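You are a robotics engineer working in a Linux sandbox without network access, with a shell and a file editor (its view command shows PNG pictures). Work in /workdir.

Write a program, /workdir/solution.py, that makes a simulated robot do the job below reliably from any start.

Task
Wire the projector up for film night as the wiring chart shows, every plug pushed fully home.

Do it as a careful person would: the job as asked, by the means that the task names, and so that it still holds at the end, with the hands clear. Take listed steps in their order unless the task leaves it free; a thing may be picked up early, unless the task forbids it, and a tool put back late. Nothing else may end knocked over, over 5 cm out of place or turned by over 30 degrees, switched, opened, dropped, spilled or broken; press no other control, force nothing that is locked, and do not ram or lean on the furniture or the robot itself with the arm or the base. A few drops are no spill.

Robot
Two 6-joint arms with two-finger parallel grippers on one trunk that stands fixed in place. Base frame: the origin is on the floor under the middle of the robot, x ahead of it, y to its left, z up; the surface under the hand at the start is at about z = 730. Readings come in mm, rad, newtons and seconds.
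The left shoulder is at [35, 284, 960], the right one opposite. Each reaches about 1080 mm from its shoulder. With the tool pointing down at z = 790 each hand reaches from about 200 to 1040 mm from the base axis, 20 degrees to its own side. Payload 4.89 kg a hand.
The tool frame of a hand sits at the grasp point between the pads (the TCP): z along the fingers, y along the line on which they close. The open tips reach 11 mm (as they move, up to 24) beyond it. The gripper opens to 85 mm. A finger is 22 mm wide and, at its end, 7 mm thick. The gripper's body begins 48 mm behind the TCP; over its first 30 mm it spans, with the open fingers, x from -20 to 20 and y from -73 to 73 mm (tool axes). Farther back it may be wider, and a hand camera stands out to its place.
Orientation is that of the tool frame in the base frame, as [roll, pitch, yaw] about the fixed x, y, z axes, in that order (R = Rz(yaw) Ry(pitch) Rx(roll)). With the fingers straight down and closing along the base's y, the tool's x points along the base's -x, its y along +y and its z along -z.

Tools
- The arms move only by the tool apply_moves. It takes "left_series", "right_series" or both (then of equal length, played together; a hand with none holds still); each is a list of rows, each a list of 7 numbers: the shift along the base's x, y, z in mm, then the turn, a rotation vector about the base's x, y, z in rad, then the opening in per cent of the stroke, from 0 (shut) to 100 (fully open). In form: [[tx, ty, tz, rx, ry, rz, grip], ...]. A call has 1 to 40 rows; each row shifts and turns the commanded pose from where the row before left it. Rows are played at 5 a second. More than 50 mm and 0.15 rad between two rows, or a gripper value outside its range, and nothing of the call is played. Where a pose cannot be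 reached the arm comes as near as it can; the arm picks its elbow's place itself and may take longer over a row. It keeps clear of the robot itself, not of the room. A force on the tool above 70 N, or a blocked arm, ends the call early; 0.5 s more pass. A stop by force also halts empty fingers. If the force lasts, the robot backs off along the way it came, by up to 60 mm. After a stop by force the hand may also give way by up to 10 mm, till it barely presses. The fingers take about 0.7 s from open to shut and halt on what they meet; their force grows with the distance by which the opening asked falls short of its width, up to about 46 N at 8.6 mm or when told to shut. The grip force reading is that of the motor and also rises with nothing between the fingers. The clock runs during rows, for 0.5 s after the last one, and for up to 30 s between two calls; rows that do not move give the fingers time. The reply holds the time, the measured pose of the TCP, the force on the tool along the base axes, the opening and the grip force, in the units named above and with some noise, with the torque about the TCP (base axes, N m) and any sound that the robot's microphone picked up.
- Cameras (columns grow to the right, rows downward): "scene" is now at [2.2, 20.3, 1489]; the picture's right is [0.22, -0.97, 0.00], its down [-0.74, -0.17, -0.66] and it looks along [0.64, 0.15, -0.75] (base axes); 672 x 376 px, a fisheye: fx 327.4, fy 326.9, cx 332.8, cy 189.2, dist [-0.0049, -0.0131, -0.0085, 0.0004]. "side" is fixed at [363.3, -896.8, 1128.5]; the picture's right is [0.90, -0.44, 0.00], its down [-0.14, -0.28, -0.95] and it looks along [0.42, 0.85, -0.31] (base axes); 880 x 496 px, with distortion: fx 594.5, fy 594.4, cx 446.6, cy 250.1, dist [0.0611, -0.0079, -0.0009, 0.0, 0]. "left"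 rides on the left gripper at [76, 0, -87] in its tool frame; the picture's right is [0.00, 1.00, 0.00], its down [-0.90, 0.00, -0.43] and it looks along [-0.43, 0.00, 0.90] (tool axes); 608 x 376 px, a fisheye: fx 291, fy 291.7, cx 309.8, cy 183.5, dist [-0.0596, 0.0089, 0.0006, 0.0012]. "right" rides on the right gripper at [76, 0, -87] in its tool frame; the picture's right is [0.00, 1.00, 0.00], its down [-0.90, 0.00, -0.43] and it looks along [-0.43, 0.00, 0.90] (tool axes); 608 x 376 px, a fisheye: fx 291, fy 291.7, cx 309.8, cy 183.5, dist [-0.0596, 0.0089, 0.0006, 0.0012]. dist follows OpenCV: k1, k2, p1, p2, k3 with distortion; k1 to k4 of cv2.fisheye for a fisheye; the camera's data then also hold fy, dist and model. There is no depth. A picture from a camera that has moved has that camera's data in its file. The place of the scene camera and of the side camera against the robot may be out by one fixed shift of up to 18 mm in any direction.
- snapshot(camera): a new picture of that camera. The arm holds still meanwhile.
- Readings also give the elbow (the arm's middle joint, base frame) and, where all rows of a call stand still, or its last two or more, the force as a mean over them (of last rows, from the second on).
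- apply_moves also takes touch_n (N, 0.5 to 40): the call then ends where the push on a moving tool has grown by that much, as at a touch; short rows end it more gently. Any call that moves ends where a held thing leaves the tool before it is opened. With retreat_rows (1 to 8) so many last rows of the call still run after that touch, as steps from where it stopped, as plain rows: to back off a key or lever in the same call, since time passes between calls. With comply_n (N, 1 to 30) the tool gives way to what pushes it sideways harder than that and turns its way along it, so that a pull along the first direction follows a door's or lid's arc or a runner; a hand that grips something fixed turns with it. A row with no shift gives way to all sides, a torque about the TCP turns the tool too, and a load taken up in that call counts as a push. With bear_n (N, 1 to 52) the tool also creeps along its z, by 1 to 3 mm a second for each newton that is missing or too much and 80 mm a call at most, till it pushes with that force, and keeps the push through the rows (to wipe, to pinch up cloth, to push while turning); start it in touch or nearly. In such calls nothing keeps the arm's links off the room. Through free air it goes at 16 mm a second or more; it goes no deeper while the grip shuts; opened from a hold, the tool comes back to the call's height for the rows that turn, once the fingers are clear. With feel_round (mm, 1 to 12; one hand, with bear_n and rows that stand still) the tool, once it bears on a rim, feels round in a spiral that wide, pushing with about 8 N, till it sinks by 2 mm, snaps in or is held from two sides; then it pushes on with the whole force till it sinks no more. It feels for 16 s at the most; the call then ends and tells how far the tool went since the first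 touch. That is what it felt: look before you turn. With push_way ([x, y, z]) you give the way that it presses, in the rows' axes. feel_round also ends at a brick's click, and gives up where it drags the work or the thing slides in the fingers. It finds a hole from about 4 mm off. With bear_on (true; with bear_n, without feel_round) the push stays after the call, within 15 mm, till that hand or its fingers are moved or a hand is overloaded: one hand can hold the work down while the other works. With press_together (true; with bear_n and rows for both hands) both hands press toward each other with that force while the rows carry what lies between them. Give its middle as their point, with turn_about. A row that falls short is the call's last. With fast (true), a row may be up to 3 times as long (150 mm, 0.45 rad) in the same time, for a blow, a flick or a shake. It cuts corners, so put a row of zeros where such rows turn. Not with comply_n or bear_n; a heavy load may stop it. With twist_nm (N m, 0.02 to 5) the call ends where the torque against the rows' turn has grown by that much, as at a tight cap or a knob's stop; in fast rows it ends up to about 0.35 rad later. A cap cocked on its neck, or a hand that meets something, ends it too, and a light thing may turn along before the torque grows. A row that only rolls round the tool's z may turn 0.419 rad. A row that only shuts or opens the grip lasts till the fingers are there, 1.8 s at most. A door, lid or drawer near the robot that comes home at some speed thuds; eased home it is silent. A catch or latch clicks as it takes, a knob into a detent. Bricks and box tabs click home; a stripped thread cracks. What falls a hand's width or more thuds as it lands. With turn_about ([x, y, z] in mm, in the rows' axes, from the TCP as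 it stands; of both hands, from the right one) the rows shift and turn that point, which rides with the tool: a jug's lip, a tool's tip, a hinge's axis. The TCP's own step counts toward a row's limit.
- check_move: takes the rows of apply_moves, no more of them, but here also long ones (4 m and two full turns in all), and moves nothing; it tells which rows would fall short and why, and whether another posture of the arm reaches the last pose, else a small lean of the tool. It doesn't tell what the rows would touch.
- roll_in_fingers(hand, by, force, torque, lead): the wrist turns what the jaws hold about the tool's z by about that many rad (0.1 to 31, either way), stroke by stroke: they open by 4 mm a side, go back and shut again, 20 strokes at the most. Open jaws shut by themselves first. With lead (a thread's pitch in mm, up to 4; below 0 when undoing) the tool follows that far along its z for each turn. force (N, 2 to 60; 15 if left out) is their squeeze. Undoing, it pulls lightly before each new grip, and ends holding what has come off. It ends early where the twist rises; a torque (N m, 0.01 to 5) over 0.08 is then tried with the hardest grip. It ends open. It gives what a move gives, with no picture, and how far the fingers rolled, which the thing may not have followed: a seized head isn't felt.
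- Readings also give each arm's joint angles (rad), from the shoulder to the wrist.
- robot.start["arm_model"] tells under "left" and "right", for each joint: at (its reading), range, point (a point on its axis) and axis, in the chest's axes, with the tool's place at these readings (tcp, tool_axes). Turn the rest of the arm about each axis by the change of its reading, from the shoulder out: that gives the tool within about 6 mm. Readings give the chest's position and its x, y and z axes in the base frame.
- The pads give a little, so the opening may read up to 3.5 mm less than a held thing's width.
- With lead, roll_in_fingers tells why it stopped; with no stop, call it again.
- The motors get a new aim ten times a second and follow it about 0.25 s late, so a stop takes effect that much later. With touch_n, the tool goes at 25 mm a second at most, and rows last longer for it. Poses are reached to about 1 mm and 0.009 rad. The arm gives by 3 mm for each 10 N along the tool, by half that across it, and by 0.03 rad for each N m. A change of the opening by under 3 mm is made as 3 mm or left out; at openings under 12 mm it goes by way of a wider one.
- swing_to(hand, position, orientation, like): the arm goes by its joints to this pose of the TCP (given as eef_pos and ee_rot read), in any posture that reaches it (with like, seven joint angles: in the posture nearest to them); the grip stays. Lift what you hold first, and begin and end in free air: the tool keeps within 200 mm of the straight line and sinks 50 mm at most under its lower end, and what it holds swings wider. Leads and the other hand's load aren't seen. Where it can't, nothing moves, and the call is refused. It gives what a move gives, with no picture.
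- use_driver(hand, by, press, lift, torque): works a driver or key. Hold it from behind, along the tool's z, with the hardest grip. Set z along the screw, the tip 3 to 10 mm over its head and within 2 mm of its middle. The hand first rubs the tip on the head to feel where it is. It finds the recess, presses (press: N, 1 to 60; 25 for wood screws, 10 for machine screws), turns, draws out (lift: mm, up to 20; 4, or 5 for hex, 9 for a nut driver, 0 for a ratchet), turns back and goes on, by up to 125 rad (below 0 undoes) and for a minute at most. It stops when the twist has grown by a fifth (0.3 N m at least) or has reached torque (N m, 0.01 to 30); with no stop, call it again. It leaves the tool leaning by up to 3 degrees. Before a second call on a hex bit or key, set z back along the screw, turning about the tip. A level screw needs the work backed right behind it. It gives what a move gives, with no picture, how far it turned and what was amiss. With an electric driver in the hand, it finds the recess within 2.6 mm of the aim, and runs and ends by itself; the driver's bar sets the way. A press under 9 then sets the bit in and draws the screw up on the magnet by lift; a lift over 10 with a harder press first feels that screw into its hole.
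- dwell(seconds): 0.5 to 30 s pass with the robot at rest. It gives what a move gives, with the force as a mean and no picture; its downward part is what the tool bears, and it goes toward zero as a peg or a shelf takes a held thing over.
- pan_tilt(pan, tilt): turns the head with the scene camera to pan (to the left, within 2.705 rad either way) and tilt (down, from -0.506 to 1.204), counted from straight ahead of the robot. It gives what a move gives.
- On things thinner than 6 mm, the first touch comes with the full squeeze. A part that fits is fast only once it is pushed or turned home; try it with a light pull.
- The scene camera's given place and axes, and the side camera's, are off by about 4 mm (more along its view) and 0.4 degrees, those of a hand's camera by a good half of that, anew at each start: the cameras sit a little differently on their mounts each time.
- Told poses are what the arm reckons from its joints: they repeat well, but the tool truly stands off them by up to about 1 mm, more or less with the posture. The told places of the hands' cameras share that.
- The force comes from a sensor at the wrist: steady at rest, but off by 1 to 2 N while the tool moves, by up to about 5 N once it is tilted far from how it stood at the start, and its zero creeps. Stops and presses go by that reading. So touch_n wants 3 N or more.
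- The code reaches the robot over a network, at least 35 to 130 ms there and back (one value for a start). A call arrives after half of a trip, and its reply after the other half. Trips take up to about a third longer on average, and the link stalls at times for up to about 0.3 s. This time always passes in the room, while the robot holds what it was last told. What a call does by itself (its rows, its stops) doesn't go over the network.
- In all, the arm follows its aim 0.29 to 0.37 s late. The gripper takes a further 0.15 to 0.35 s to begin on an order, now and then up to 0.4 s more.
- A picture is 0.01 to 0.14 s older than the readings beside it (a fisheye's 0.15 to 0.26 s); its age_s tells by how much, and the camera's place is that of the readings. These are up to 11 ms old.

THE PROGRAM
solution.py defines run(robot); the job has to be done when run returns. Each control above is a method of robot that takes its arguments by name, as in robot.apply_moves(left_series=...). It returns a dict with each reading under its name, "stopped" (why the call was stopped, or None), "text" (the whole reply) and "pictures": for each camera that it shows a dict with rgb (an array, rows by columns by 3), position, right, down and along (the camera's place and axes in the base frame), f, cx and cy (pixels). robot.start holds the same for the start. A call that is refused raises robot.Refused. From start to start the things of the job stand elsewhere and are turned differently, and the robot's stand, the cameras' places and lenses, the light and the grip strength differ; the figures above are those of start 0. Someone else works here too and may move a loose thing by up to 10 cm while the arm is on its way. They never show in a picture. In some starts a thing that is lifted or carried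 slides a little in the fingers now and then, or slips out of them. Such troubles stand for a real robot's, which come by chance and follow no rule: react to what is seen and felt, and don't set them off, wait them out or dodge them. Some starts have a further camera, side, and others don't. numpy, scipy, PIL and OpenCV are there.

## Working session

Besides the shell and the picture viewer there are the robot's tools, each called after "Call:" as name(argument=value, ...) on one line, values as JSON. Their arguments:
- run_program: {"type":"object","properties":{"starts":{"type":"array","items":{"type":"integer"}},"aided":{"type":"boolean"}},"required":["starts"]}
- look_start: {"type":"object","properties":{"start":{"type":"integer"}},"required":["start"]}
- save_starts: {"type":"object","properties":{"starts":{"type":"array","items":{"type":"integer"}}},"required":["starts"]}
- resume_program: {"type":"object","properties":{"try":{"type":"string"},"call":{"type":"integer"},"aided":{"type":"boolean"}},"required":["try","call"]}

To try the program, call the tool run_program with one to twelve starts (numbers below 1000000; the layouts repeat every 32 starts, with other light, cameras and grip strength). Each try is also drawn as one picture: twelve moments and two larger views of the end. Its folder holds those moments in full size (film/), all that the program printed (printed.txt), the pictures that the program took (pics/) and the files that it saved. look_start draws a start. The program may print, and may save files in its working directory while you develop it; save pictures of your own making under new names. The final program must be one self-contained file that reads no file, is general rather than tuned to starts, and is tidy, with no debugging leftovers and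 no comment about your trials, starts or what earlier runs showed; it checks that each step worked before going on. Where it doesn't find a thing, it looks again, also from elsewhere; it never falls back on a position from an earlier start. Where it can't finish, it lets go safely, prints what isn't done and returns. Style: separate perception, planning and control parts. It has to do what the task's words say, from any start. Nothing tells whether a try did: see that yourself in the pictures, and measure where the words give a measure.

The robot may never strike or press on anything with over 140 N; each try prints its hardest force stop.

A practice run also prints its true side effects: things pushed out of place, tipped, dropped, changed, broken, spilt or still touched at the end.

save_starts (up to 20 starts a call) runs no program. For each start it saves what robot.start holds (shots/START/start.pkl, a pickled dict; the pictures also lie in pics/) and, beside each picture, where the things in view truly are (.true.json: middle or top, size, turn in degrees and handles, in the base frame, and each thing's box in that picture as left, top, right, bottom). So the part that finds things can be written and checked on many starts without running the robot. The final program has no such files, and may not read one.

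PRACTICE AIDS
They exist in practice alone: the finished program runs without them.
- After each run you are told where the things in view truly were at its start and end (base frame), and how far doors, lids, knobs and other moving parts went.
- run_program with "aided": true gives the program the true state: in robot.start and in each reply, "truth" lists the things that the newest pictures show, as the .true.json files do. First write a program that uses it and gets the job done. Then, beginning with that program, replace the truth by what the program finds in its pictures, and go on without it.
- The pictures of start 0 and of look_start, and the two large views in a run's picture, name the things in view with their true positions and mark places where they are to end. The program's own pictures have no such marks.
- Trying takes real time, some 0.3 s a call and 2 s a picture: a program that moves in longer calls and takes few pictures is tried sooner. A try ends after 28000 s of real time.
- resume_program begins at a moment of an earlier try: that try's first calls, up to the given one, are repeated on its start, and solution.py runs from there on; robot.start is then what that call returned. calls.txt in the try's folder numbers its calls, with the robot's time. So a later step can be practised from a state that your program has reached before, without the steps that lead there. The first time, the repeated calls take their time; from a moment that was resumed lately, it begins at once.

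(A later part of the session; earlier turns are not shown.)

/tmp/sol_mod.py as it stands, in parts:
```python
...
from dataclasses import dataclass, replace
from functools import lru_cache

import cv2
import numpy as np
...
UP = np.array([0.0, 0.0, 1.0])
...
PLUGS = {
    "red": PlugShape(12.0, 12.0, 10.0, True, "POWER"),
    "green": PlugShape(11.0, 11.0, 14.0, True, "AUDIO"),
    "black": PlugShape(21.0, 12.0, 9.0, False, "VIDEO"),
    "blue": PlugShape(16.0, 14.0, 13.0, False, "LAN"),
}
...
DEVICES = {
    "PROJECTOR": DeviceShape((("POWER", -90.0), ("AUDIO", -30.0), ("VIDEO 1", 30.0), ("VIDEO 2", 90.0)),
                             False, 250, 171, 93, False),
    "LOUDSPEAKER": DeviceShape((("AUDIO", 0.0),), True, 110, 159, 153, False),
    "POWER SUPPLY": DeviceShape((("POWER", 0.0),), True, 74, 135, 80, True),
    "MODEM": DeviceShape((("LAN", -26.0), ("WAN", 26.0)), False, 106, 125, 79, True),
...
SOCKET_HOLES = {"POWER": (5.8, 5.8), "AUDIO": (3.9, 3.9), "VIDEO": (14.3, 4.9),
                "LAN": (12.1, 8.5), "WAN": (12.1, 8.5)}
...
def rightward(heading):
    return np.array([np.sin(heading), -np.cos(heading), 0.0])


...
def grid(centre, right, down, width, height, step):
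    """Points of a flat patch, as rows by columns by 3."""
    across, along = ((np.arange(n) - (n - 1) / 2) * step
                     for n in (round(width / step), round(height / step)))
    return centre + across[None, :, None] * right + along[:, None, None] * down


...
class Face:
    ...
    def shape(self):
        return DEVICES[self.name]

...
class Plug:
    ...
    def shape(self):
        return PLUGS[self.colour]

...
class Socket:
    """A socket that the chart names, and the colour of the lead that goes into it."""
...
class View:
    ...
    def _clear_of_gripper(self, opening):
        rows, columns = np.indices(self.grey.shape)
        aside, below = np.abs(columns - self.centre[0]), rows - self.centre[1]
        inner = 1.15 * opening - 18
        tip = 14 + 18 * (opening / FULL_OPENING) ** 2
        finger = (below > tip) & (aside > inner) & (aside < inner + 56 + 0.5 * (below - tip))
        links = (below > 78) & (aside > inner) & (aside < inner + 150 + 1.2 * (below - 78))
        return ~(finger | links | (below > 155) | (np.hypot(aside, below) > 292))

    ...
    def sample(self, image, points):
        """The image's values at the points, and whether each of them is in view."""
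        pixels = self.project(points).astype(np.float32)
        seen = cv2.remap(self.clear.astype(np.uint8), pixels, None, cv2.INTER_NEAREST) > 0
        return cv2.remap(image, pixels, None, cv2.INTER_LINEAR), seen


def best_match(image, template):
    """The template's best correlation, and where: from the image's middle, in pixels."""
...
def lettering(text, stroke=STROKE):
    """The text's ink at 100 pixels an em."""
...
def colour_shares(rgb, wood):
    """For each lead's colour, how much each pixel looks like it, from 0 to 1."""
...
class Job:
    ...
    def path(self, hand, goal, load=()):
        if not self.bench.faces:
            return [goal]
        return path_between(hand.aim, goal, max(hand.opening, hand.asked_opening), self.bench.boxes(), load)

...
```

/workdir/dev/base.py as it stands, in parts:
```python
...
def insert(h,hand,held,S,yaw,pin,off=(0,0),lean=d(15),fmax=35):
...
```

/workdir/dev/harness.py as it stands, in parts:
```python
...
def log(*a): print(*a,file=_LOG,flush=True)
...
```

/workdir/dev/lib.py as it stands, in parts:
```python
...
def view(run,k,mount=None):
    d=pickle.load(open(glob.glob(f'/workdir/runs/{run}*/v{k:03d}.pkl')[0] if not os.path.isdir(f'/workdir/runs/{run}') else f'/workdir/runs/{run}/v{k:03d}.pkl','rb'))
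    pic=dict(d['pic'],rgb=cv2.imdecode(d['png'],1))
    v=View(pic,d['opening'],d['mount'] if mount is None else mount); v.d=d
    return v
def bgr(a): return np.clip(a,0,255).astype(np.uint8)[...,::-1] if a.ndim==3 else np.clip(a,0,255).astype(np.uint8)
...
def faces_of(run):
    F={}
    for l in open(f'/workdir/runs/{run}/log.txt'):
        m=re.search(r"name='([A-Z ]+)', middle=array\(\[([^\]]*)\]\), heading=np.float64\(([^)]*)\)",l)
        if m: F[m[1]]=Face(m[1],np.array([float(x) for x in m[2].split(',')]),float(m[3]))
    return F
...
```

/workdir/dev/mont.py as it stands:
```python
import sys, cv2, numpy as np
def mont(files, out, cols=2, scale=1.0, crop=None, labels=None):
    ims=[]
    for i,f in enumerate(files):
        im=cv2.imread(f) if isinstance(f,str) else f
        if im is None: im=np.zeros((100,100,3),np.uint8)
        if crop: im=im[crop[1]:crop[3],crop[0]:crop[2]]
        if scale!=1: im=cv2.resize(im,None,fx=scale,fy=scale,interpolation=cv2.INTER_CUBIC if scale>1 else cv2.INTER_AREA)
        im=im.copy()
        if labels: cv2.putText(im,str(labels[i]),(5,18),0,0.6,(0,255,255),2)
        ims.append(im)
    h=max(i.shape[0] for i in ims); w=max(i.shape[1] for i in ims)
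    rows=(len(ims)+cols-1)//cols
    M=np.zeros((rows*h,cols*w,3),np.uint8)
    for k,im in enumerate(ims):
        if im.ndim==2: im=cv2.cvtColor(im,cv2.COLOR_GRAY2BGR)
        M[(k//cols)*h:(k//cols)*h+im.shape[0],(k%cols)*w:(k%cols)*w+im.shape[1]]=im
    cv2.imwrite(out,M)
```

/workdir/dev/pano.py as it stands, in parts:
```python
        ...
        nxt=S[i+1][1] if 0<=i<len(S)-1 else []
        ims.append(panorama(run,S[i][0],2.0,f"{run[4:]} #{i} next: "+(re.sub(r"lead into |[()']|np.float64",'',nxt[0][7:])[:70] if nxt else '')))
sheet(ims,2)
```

View /workdir/view/a.png

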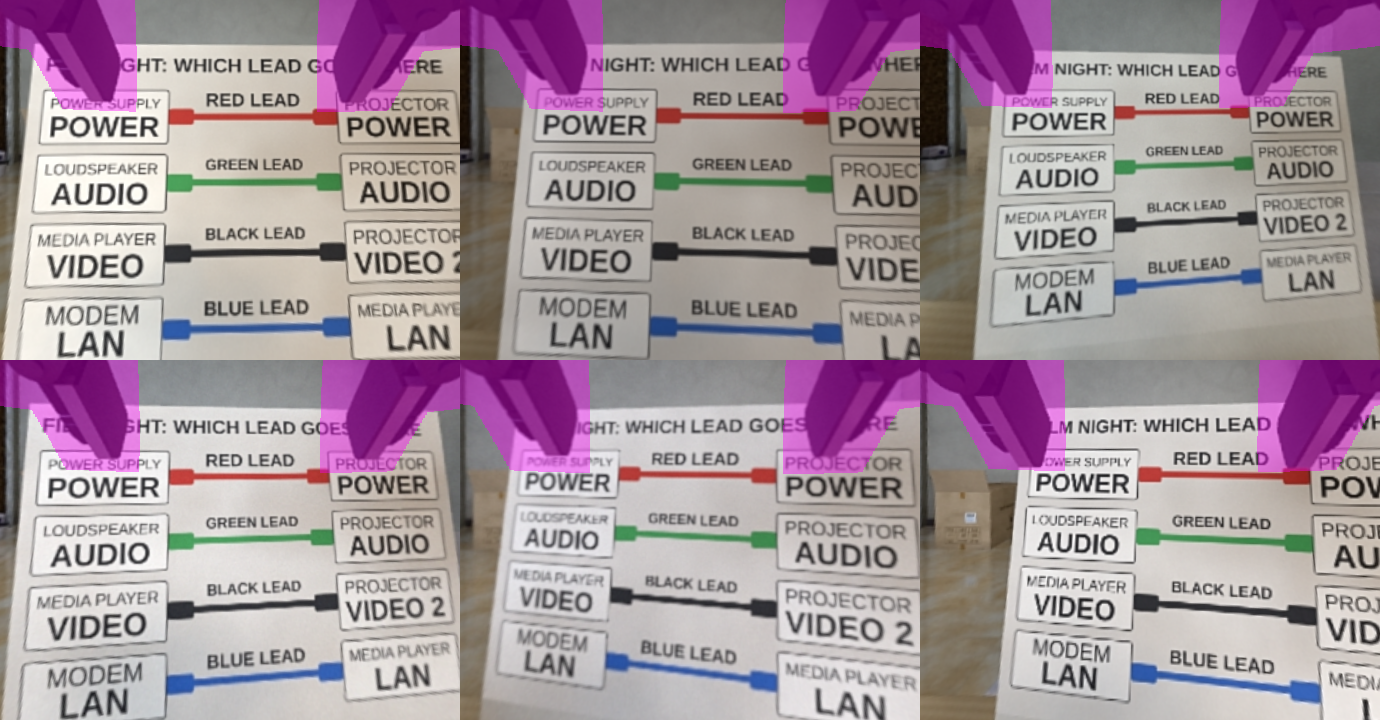

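```bash
cd /workdir; rm -rf /tmp/parts_010; cp -r parts /tmp/parts_010
python - <<'E'
import re
def sub(f,a,b):
    s=open(f).read(); assert a in s,(f,a); open(f,'w').write(s.replace(a,b))
sub('parts/10_model.py','from functools import lru_cache\n','from functools import lru_cache\nfrom itertools import permutations, product\n')
sub('parts/20_cameras.py','tip = 14 + 18 * (opening','tip = 22 + 10 * (opening')
sub('parts/20_cameras.py','inner + 56 + 0.5','inner + 52 + 0.5')
E
cat > parts/45_chart.py <<'E'

# =============================================================================
# Perception: the wiring chart
# =============================================================================

# The chart in pixels of a sheet on which a lead's bar is BAR long.
BAR, ROW_PITCH, BOX_WIDTH, NAME_DROP, NAME_EM = 170, 70, 128, 11, 29.0


def bars_in(share):
    """The left and right ends of the long, thin and nearly level patches."""
    patches, _ = ndimage.label(ndimage.binary_opening(share > 0.5, np.ones((3, 3))))
    bars = []
    for number, (rows, columns) in enumerate(ndimage.find_objects(patches), 1):
        y, x = np.nonzero(patches[rows, columns] == number)
        if 90 < x.max() < 280:
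            line = np.polyfit(x, y, 1)
            if abs(line[0]) < 0.3 and np.std(y - np.polyval(line, x)) < 0.04 * x.max():
                bars.append([(columns.start + end, rows.start + np.polyval(line, end)) for end in (0, x.max())])
    return bars


def flatten_chart(rgb, seen):
    """The leads' colours from the top row down and the sheet seen from straight ahead, or None."""
    paper = cv2.medianBlur(rgb.astype(np.uint8), 61).astype(np.float32) + 1
    bars = {colour: bars_in(share * seen) for colour, share in colour_shares(rgb, paper).items()}
    flat = np.array([(x, ROW_PITCH * (row + 0.5)) for row in range(len(bars)) for x in (BOX_WIDTH, BOX_WIDTH + BAR)])
    for choice in product(*bars.values()):
        rows = sorted(zip(bars, choice), key=lambda row: row[1][0][1])
        ends = np.array([end for _, bar in rows for end in bar])
        warp, _ = cv2.findHomography(ends, flat)
        if warp is not None and np.abs(cv2.perspectiveTransform(ends[None], warp)[0] - flat).max() < 4.0:
            size = (BAR + 2 * BOX_WIDTH, ROW_PITCH * len(bars))
            return [colour for colour, _ in rows], cv2.warpPerspective(rgb.mean(axis=2), warp, size)
    return None


@lru_cache(maxsize=None)
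def name_drawing(label):
    ink = lettering(label)
    spare = round((BOX_WIDTH - 14) * 100 / NAME_EM) - ink.shape[1]
    ink = np.pad(ink, ((8, 8), (spare // 2, spare - spare // 2)))
    ink = cv2.GaussianBlur(ink, (0, 0), 100 / NAME_EM)
    return -cv2.resize(ink, None, fx=NAME_EM / 100, fy=NAME_EM / 100, interpolation=cv2.INTER_AREA)


def read_row(strip, colour):
    """The two sockets, of those that the lead's plugs fit, whose names the row's boxes show; or None."""
    fitting = [Socket(device, label, colour) for device, shape in DEVICES.items() for label, _ in shape.sockets
               if SOCKET_HOLES[label.split()[0]] == SOCKET_HOLES[PLUGS[colour].socket]]
    line = ROW_PITCH // 2 + NAME_DROP
    left, right = ({s: best_match(box, name_drawing(s.label))[0] for s in fitting}
                   for box in (strip[line - 18:line + 18, :BOX_WIDTH], strip[line - 18:line + 18, -BOX_WIDTH:]))
    first, second = max((pair for pair in permutations(fitting, 2) if pair[0].device != pair[1].device),
                        key=lambda pair: left[pair[0]] + right[pair[1]])
    log('  chart', [{s.label: round(float(v), 2) for s, v in box.items()} for box in (left, right)])  # DEV
    return [first, second] if min(left[first], right[second]) > 0.6 else None


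def read_chart(view, centre):
    """The sockets that the chart near the centre names, or None if the view does not show it plainly."""
    flattened = flatten_chart(*view.sample(view.rgb, grid(centre, rightward(0.0), -UP, 760, 560, 1.0)))
    if flattened is None:
        return None
    colours, sheet = flattened
    rows = [read_row(strip, colour) for strip, colour in zip(np.split(sheet, len(colours)), colours)]
    return None if None in rows else [socket for row in rows for socket in row]

E
cat > /tmp/t22.py <<'E'
import sys; sys.path.insert(0,'/workdir/dev')
from lib import *
import sol_mod; sol_mod.log=lambda *a: None
ims=[]
for s in (1,19,28,30,21,3,26,5,8,11,23,31):
    v=view(f'008_start{s}',14); f=faces_of(f'008_start{s}')['PROJECTOR']
    c=np.array([1170,f.middle[1],950.])
    r=flatten_chart(*v.sample(v.rgb,grid(c,rightward(0.0),-UP,760,560,1.0)))
    print(s,r and r[0])
    if r: ims.append(cv2.cvtColor(bgr(r[1]),cv2.COLOR_GRAY2BGR))
sheet(ims[:6],3)
E
python /tmp/t22.py
```

```text
1 None
19 ['red', 'green', 'black', 'blue']
28 ['red', 'green', 'black', 'blue']
30 ['red', 'green', 'black', 'blue']
21 ['red', 'green', 'black', 'blue']
3 None
26 ['red', 'green', 'black', 'blue']
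5 None
8 ['red', 'green', 'black', 'blue']
11 ['red', 'green', 'black', 'blue']
23 ['red', 'green', 'black', 'blue']
31 None
```

View /workdir/view/a.png

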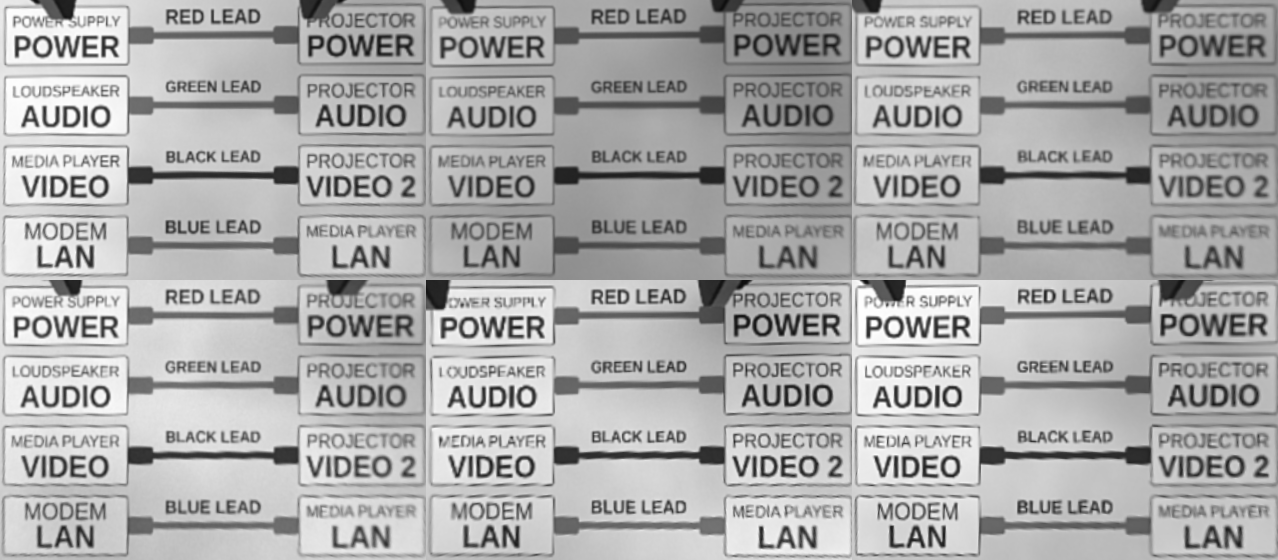

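```bash
cd /workdir; sed -i 's/170, 70, 128, 11, 29.0/170, 70, 128, 12, 28.0/' parts/45_chart.py; cat > /tmp/t22.py <<'E'
import sys; sys.path.insert(0,'/workdir/dev')
from lib import *
import sol_mod; sol_mod.log=lambda *a: None
ims=[]
for s in (1,19,28,30,21,3,26,5,8,11,23,31):
  for k in (14,23):
    v=view(f'008_start{s}',k); f=faces_of(f'008_start{s}')['PROJECTOR']
    c=np.array([1170,f.middle[1],950.])
    rgb,seen=v.sample(v.rgb,grid(c,rightward(0.0),-UP,760,560,1.0))
    out=[]; sol_mod.log=lambda *a: out.append(a[1])
    r=read_chart(v,c)
    if r: print(s,k,[x.label for x in r][4:],min(max(b.values()) for o in out for b in o),out[2][1],out[3][0])
    else:
        paper=cv2.medianBlur(rgb.astype(np.uint8),61).astype(np.float32)+1; S=colour_shares(rgb,paper)
        print(s,k,'FAIL',out,{c:np.round(bars_in(S[c]*seen)).astype(int).reshape(-1,4).tolist() for c in S})
        if k==14: ims.append(bgr(255*np.dstack([S['red']+S['black'],S['green']+S['black'],S['blue']+S['black']])*seen[...,None])[100:500,150:650])
if ims: sheet(ims[:4],2)
E
python /tmp/t22.py
```

```text
1 14 FAIL [] {'red': [[279, 196, 445, 197]], 'green': [[275, 260, 447, 262]], 'blue': [], 'black': [[272, 329, 448, 332]]}
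1 23 ['VIDEO', 'VIDEO 2', 'LAN', 'LAN'] 0.87 {'VIDEO 1': 0.85, 'VIDEO 2': 0.9, 'VIDEO': 0.32} {'LAN': 0.89, 'WAN': 0.66}
19 14 ['VIDEO', 'VIDEO 2', 'LAN', 'LAN'] 0.84 {'VIDEO 1': 0.86, 'VIDEO 2': 0.91, 'VIDEO': 0.3} {'LAN': 0.89, 'WAN': 0.66}
19 23 ['VIDEO', 'VIDEO 2', 'LAN', 'LAN'] 0.84 {'VIDEO 1': 0.89, 'VIDEO 2': 0.93, 'VIDEO': 0.32} {'LAN': 0.91, 'WAN': 0.68}
28 14 ['VIDEO', 'VIDEO 2', 'LAN', 'LAN'] 0.82 {'VIDEO 1': 0.86, 'VIDEO 2': 0.91, 'VIDEO': 0.32} {'LAN': 0.9, 'WAN': 0.66}
28 23 ['VIDEO', 'VIDEO 2', 'LAN', 'LAN'] 0.86 {'VIDEO 1': 0.87, 'VIDEO 2': 0.9, 'VIDEO': 0.35} {'LAN': 0.87, 'WAN': 0.64}
30 14 ['VIDEO', 'VIDEO 2', 'LAN', 'LAN'] 0.88 {'VIDEO 1': 0.87, 'VIDEO 2': 0.91, 'VIDEO': 0.34} {'LAN': 0.89, 'WAN': 0.67}
30 23 ['VIDEO', 'VIDEO 2', 'LAN', 'LAN'] 0.84 {'VIDEO 1': 0.85, 'VIDEO 2': 0.9, 'VIDEO': 0.34} {'LAN': 0.91, 'WAN': 0.66}
21 14 ['VIDEO', 'VIDEO 2', 'LAN', 'LAN'] 0.87 {'VIDEO 1': 0.85, 'VIDEO 2': 0.9, 'VIDEO': 0.32} {'LAN': 0.88, 'WAN': 0.67}
21 23 FAIL [] {'red': [[320, 192, 445, 192]], 'green': [[320, 255, 448, 253]], 'blue': [[323, 394, 493, 383]], 'black': [[321, 323, 453, 317]]}
3 14 FAIL [] {'red': [[309, 193, 466, 195]], 'green': [[304, 252, 466, 260]], 'blue': [[354, 387, 465, 402]], 'black': [[300, 314, 466, 329]]}
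3 23 FAIL [[{'POWER': 0.37}, {'POWER': 0.36}], [{'AUDIO': 0.46}, {'AUDIO': 0.8}], [{'VIDEO 1': 0.31, 'VIDEO 2': 0.28, 'VIDEO': 0.9}, {'VIDEO 1': 0.84, 'VIDEO 2': 0.9, 'VIDEO': 0.33}], [{'LAN': 0.9, 'WAN': 0.68}, {'LAN': 0.88, 'WAN': 0.68}]] {'red': [[308, 195, 465, 196]], 'green': [[305, 254, 468, 260]], 'blue': [[298, 381, 469, 400]], 'black': [[301, 316, 469, 328]]}
26 14 ['VIDEO', 'VIDEO 2', 'LAN', 'LAN'] 0.8 {'VIDEO 1': 0.84, 'VIDEO 2': 0.89, 'VIDEO': 0.31} {'LAN': 0.92, 'WAN': 0.67}
26 23 FAIL [] {'red': [[369, 195, 487, 196]], 'green': [[366, 256, 544, 264]], 'blue': [[363, 392, 550, 413]], 'black': [[364, 322, 547, 336]]}
5 14 FAIL [] {'red': [[348, 194, 451, 194]], 'green': [[347, 257, 513, 255]], 'blue': [], 'black': [[347, 324, 518, 321]]}
5 23 ['VIDEO', 'VIDEO 2', 'LAN', 'LAN'] 0.85 {'VIDEO 1': 0.86, 'VIDEO 2': 0.91, 'VIDEO': 0.34} {'LAN': 0.86, 'WAN': 0.64}
8 14 ['VIDEO', 'VIDEO 2', 'LAN', 'LAN'] 0.8 {'VIDEO 1': 0.86, 'VIDEO 2': 0.91, 'VIDEO': 0.32} {'LAN': 0.88, 'WAN': 0.67}
8 23 ['VIDEO', 'VIDEO 2', 'LAN', 'LAN'] 0.84 {'VIDEO 1': 0.86, 'VIDEO 2': 0.92, 'VIDEO': 0.33} {'LAN': 0.9, 'WAN': 0.67}
11 14 ['VIDEO', 'VIDEO 2', 'LAN', 'LAN'] 0.89 {'VIDEO 1': 0.87, 'VIDEO 2': 0.91, 'VIDEO': 0.34} {'LAN': 0.89, 'WAN': 0.67}
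11 23 ['VIDEO', 'VIDEO 2', 'LAN', 'LAN'] 0.84 {'VIDEO 1': 0.88, 'VIDEO 2': 0.92, 'VIDEO': 0.34} {'LAN': 0.88, 'WAN': 0.65}
23 14 ['VIDEO', 'VIDEO 2', 'LAN', 'LAN'] 0.81 {'VIDEO 1': 0.87, 'VIDEO 2': 0.93, 'VIDEO': 0.33} {'LAN': 0.92, 'WAN': 0.67}
23 23 ['VIDEO', 'VIDEO 2', 'LAN', 'LAN'] 0.88 {'VIDEO 1': 0.88, 'VIDEO 2': 0.91, 'VIDEO': 0.36} {'LAN': 0.88, 'WAN': 0.66}
31 14 FAIL [] {'red': [[341, 194, 467, 194]], 'green': [[337, 256, 511, 262]], 'blue': [[332, 392, 515, 411]], 'black': [[334, 322, 514, 334]]}
31 23 ['VIDEO', 'VIDEO 2', 'LAN', 'LAN'] 0.84 {'VIDEO 1': 0.84, 'VIDEO 2': 0.89, 'VIDEO': 0.33} {'LAN': 0.93, 'WAN': 0.7}
```

```bash
cd /workdir; python - <<'E'
s=open('parts/45_chart.py').read()
a=s.index('def bars_in'); b=s.index('    flat = np.array')
s=s[:a]+'''def bars_in(rgb, seen):
    """By colour, the left and right ends of the long, thin and nearly level patches of ink."""
    tone = rgb / (cv2.medianBlur(rgb.astype(np.uint8), 61) + 1.0)
    patches, _ = ndimage.label(ndimage.binary_opening(seen & (tone.min(axis=2) < 0.6), np.ones((4, 4))))
    bars = {colour: [] for colour in PLUGS}
    for number, (rows, columns) in enumerate(ndimage.find_objects(patches), 1):
        y, x = np.nonzero(patches[rows, columns] == number)
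        if 90 < x.max() < 280:
            line, ink = np.polyfit(x, y, 1), tone[rows, columns][y, x].mean(axis=0)
            if abs(line[0]) < 0.3 and np.std(y - np.polyval(line, x)) < 0.04 * x.max():
                colour = ("red", "green", "blue")[np.argmax(ink)] if np.ptp(ink) > 0.15 else "black"
                bars[colour].append([(columns.start + end, rows.start + np.polyval(line, end)) for end in (0, x.max())])
    return bars


def flatten_chart(rgb, seen):
    """The leads' colours from the top row down and the sheet seen from straight ahead, or None."""
    bars = bars_in(rgb, seen)
'''+s[b:]
open('parts/45_chart.py','w').write(s)
s=open('/tmp/t22.py').read()
s=s[:s.index("        paper=")]+"        print(s,k,'FAIL',out,{c:np.round(b).astype(int).reshape(-1,4).tolist() for c,b in bars_in(rgb,seen).items()})\n"
s=s.replace(",out[2][1],out[3][0])",",round(out[2][1]['VIDEO 2']-out[2][1]['VIDEO 1'],2),end=' | ')").replace("[x.label for x in r][4:]","r[5].label")
open('/tmp/t22.py','w').write(s)
E
python /tmp/t22.py; grep -h '  shown' runs/010*/log.txt | sed 's/np.float64//g' | awk 'length>150' | tail -7 | cut -c1-330
```

```text
1 14 FAIL [] {'red': [[279, 196, 445, 197]], 'green': [[356, 261, 447, 263]], 'black': [[272, 329, 449, 332]], 'blue': [[268, 401, 450, 407]]}
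1 23 VIDEO 2 0.86 0.05 | 19 14 VIDEO 2 0.86 0.06 | 19 23 VIDEO 2 0.83 0.05 | 28 14 VIDEO 2 0.8 0.04 | 28 23 VIDEO 2 0.85 0.04 | 30 14 VIDEO 2 0.85 0.05 | 30 23 VIDEO 2 0.81 0.05 | 21 14 VIDEO 2 0.88 0.05 | 21 23 FAIL [] {'red': [[320, 192, 445, 192]], 'green': [[320, 255, 448, 253]], 'black': [[321, 323, 453, 317]], 'blue': [[322, 394, 494, 383]]}
3 14 VIDEO 2 0.88 0.06 | 3 23 FAIL [[{'POWER': 0.37}, {'POWER': 0.36}], [{'AUDIO': 0.46}, {'AUDIO': 0.8}], [{'VIDEO 1': 0.31, 'VIDEO 2': 0.28, 'VIDEO': 0.92}, {'VIDEO 1': 0.86, 'VIDEO 2': 0.92, 'VIDEO': 0.32}], [{'LAN': 0.91, 'WAN': 0.68}, {'LAN': 0.89, 'WAN': 0.68}]] {'red': [[308, 195, 465, 196]], 'green': [[305, 254, 468, 260]], 'black': [[301, 316, 469, 328]], 'blue': [[297, 381, 470, 400]]}
26 14 VIDEO 2 0.8 0.05 | 26 23 FAIL [] {'red': [[369, 195, 487, 196]], 'green': [[366, 256, 544, 264]], 'black': [[364, 322, 547, 336]], 'blue': [[361, 392, 551, 414]]}
5 14 FAIL [] {'red': [[348, 194, 451, 194]], 'green': [[347, 257, 513, 256]], 'black': [[347, 324, 518, 321]], 'blue': [[346, 397, 523, 391]]}
5 23 VIDEO 2 0.84 0.04 | 8 14 VIDEO 2 0.78 0.06 | 8 23 VIDEO 2 0.83 0.06 | 11 14 VIDEO 2 0.87 0.04 | 11 23 VIDEO 2 0.84 0.05 | 23 14 VIDEO 2 0.79 0.05 | 23 23 VIDEO 2 0.89 0.03 | 31 14 FAIL [] {'red': [[341, 194, 467, 194]], 'green': [[337, 256, 511, 262]], 'black': [[334, 322, 514, 334]], 'blue': [[331, 392, 517, 411]]}
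31 23 VIDEO 2 0.86 0.05 |   shown [('green', [1.0, None, 1.0]), ('green', [0.97, 1.0, 1.0]), ('black', [None, 1.0, 1.0]), ('blue', [0.94, None, None]), ('blue', [None, 1.0, 1.0])]
  shown [('green', [1.0, None, 1.0]), ('green', [0.97, 1.0, 1.0]), ('black', [None, 1.0, 1.0]), ('blue', [0.97, None, None]), ('blue', [None, 1.0, 1.0])]
  shown [('green', [1.0, None, 1.0]), ('green', [0.96, 1.0, 1.0]), ('black', [None, 1.0, 1.0]), ('blue', [0.93, None, None]), ('blue', [None, 1.0, 1.0])]
  shown [('green', [1.0, None, 1.0]), ('green', [0.97, 1.0, 1.0]), ('black', [None, 0.99, 1.0]), ('blue', [0.98, None, None]), ('blue', [None, 1.0, 1.0])]
  shown [('green', [0.99, None, 1.0]), ('green', [1.0, 1.0, 1.0]), ('black', [None, 1.0, 1.0]), ('black', [1.0, 1.0, 1.0]), ('blue', [0.97, None, None]), ('blue', [None, 1.0, 1.0])]
  shown [('red', [1.0, 1.0, None]), ('green', [1.0, None, 1.0]), ('green', [1.0, 1.0, 1.0]), ('black', [None, 1.0, 1.0]), ('black', [1.0, 1.0, 1.0]), ('blue', [0.96, None, None]), ('blue', [None, 1.0, 1.0])]
  shown [('red', [1.0, 1.0, None]), ('green', [1.0, None, 1.0]), ('green', [1.0, 1.0, 1.0]), ('black', [None, 1.0, 1.0]), ('black', [1.0, 1.0, 1.0]), ('blue', [0.99, None, None]), ('blue', [None, 1.0, 1.0])]
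```

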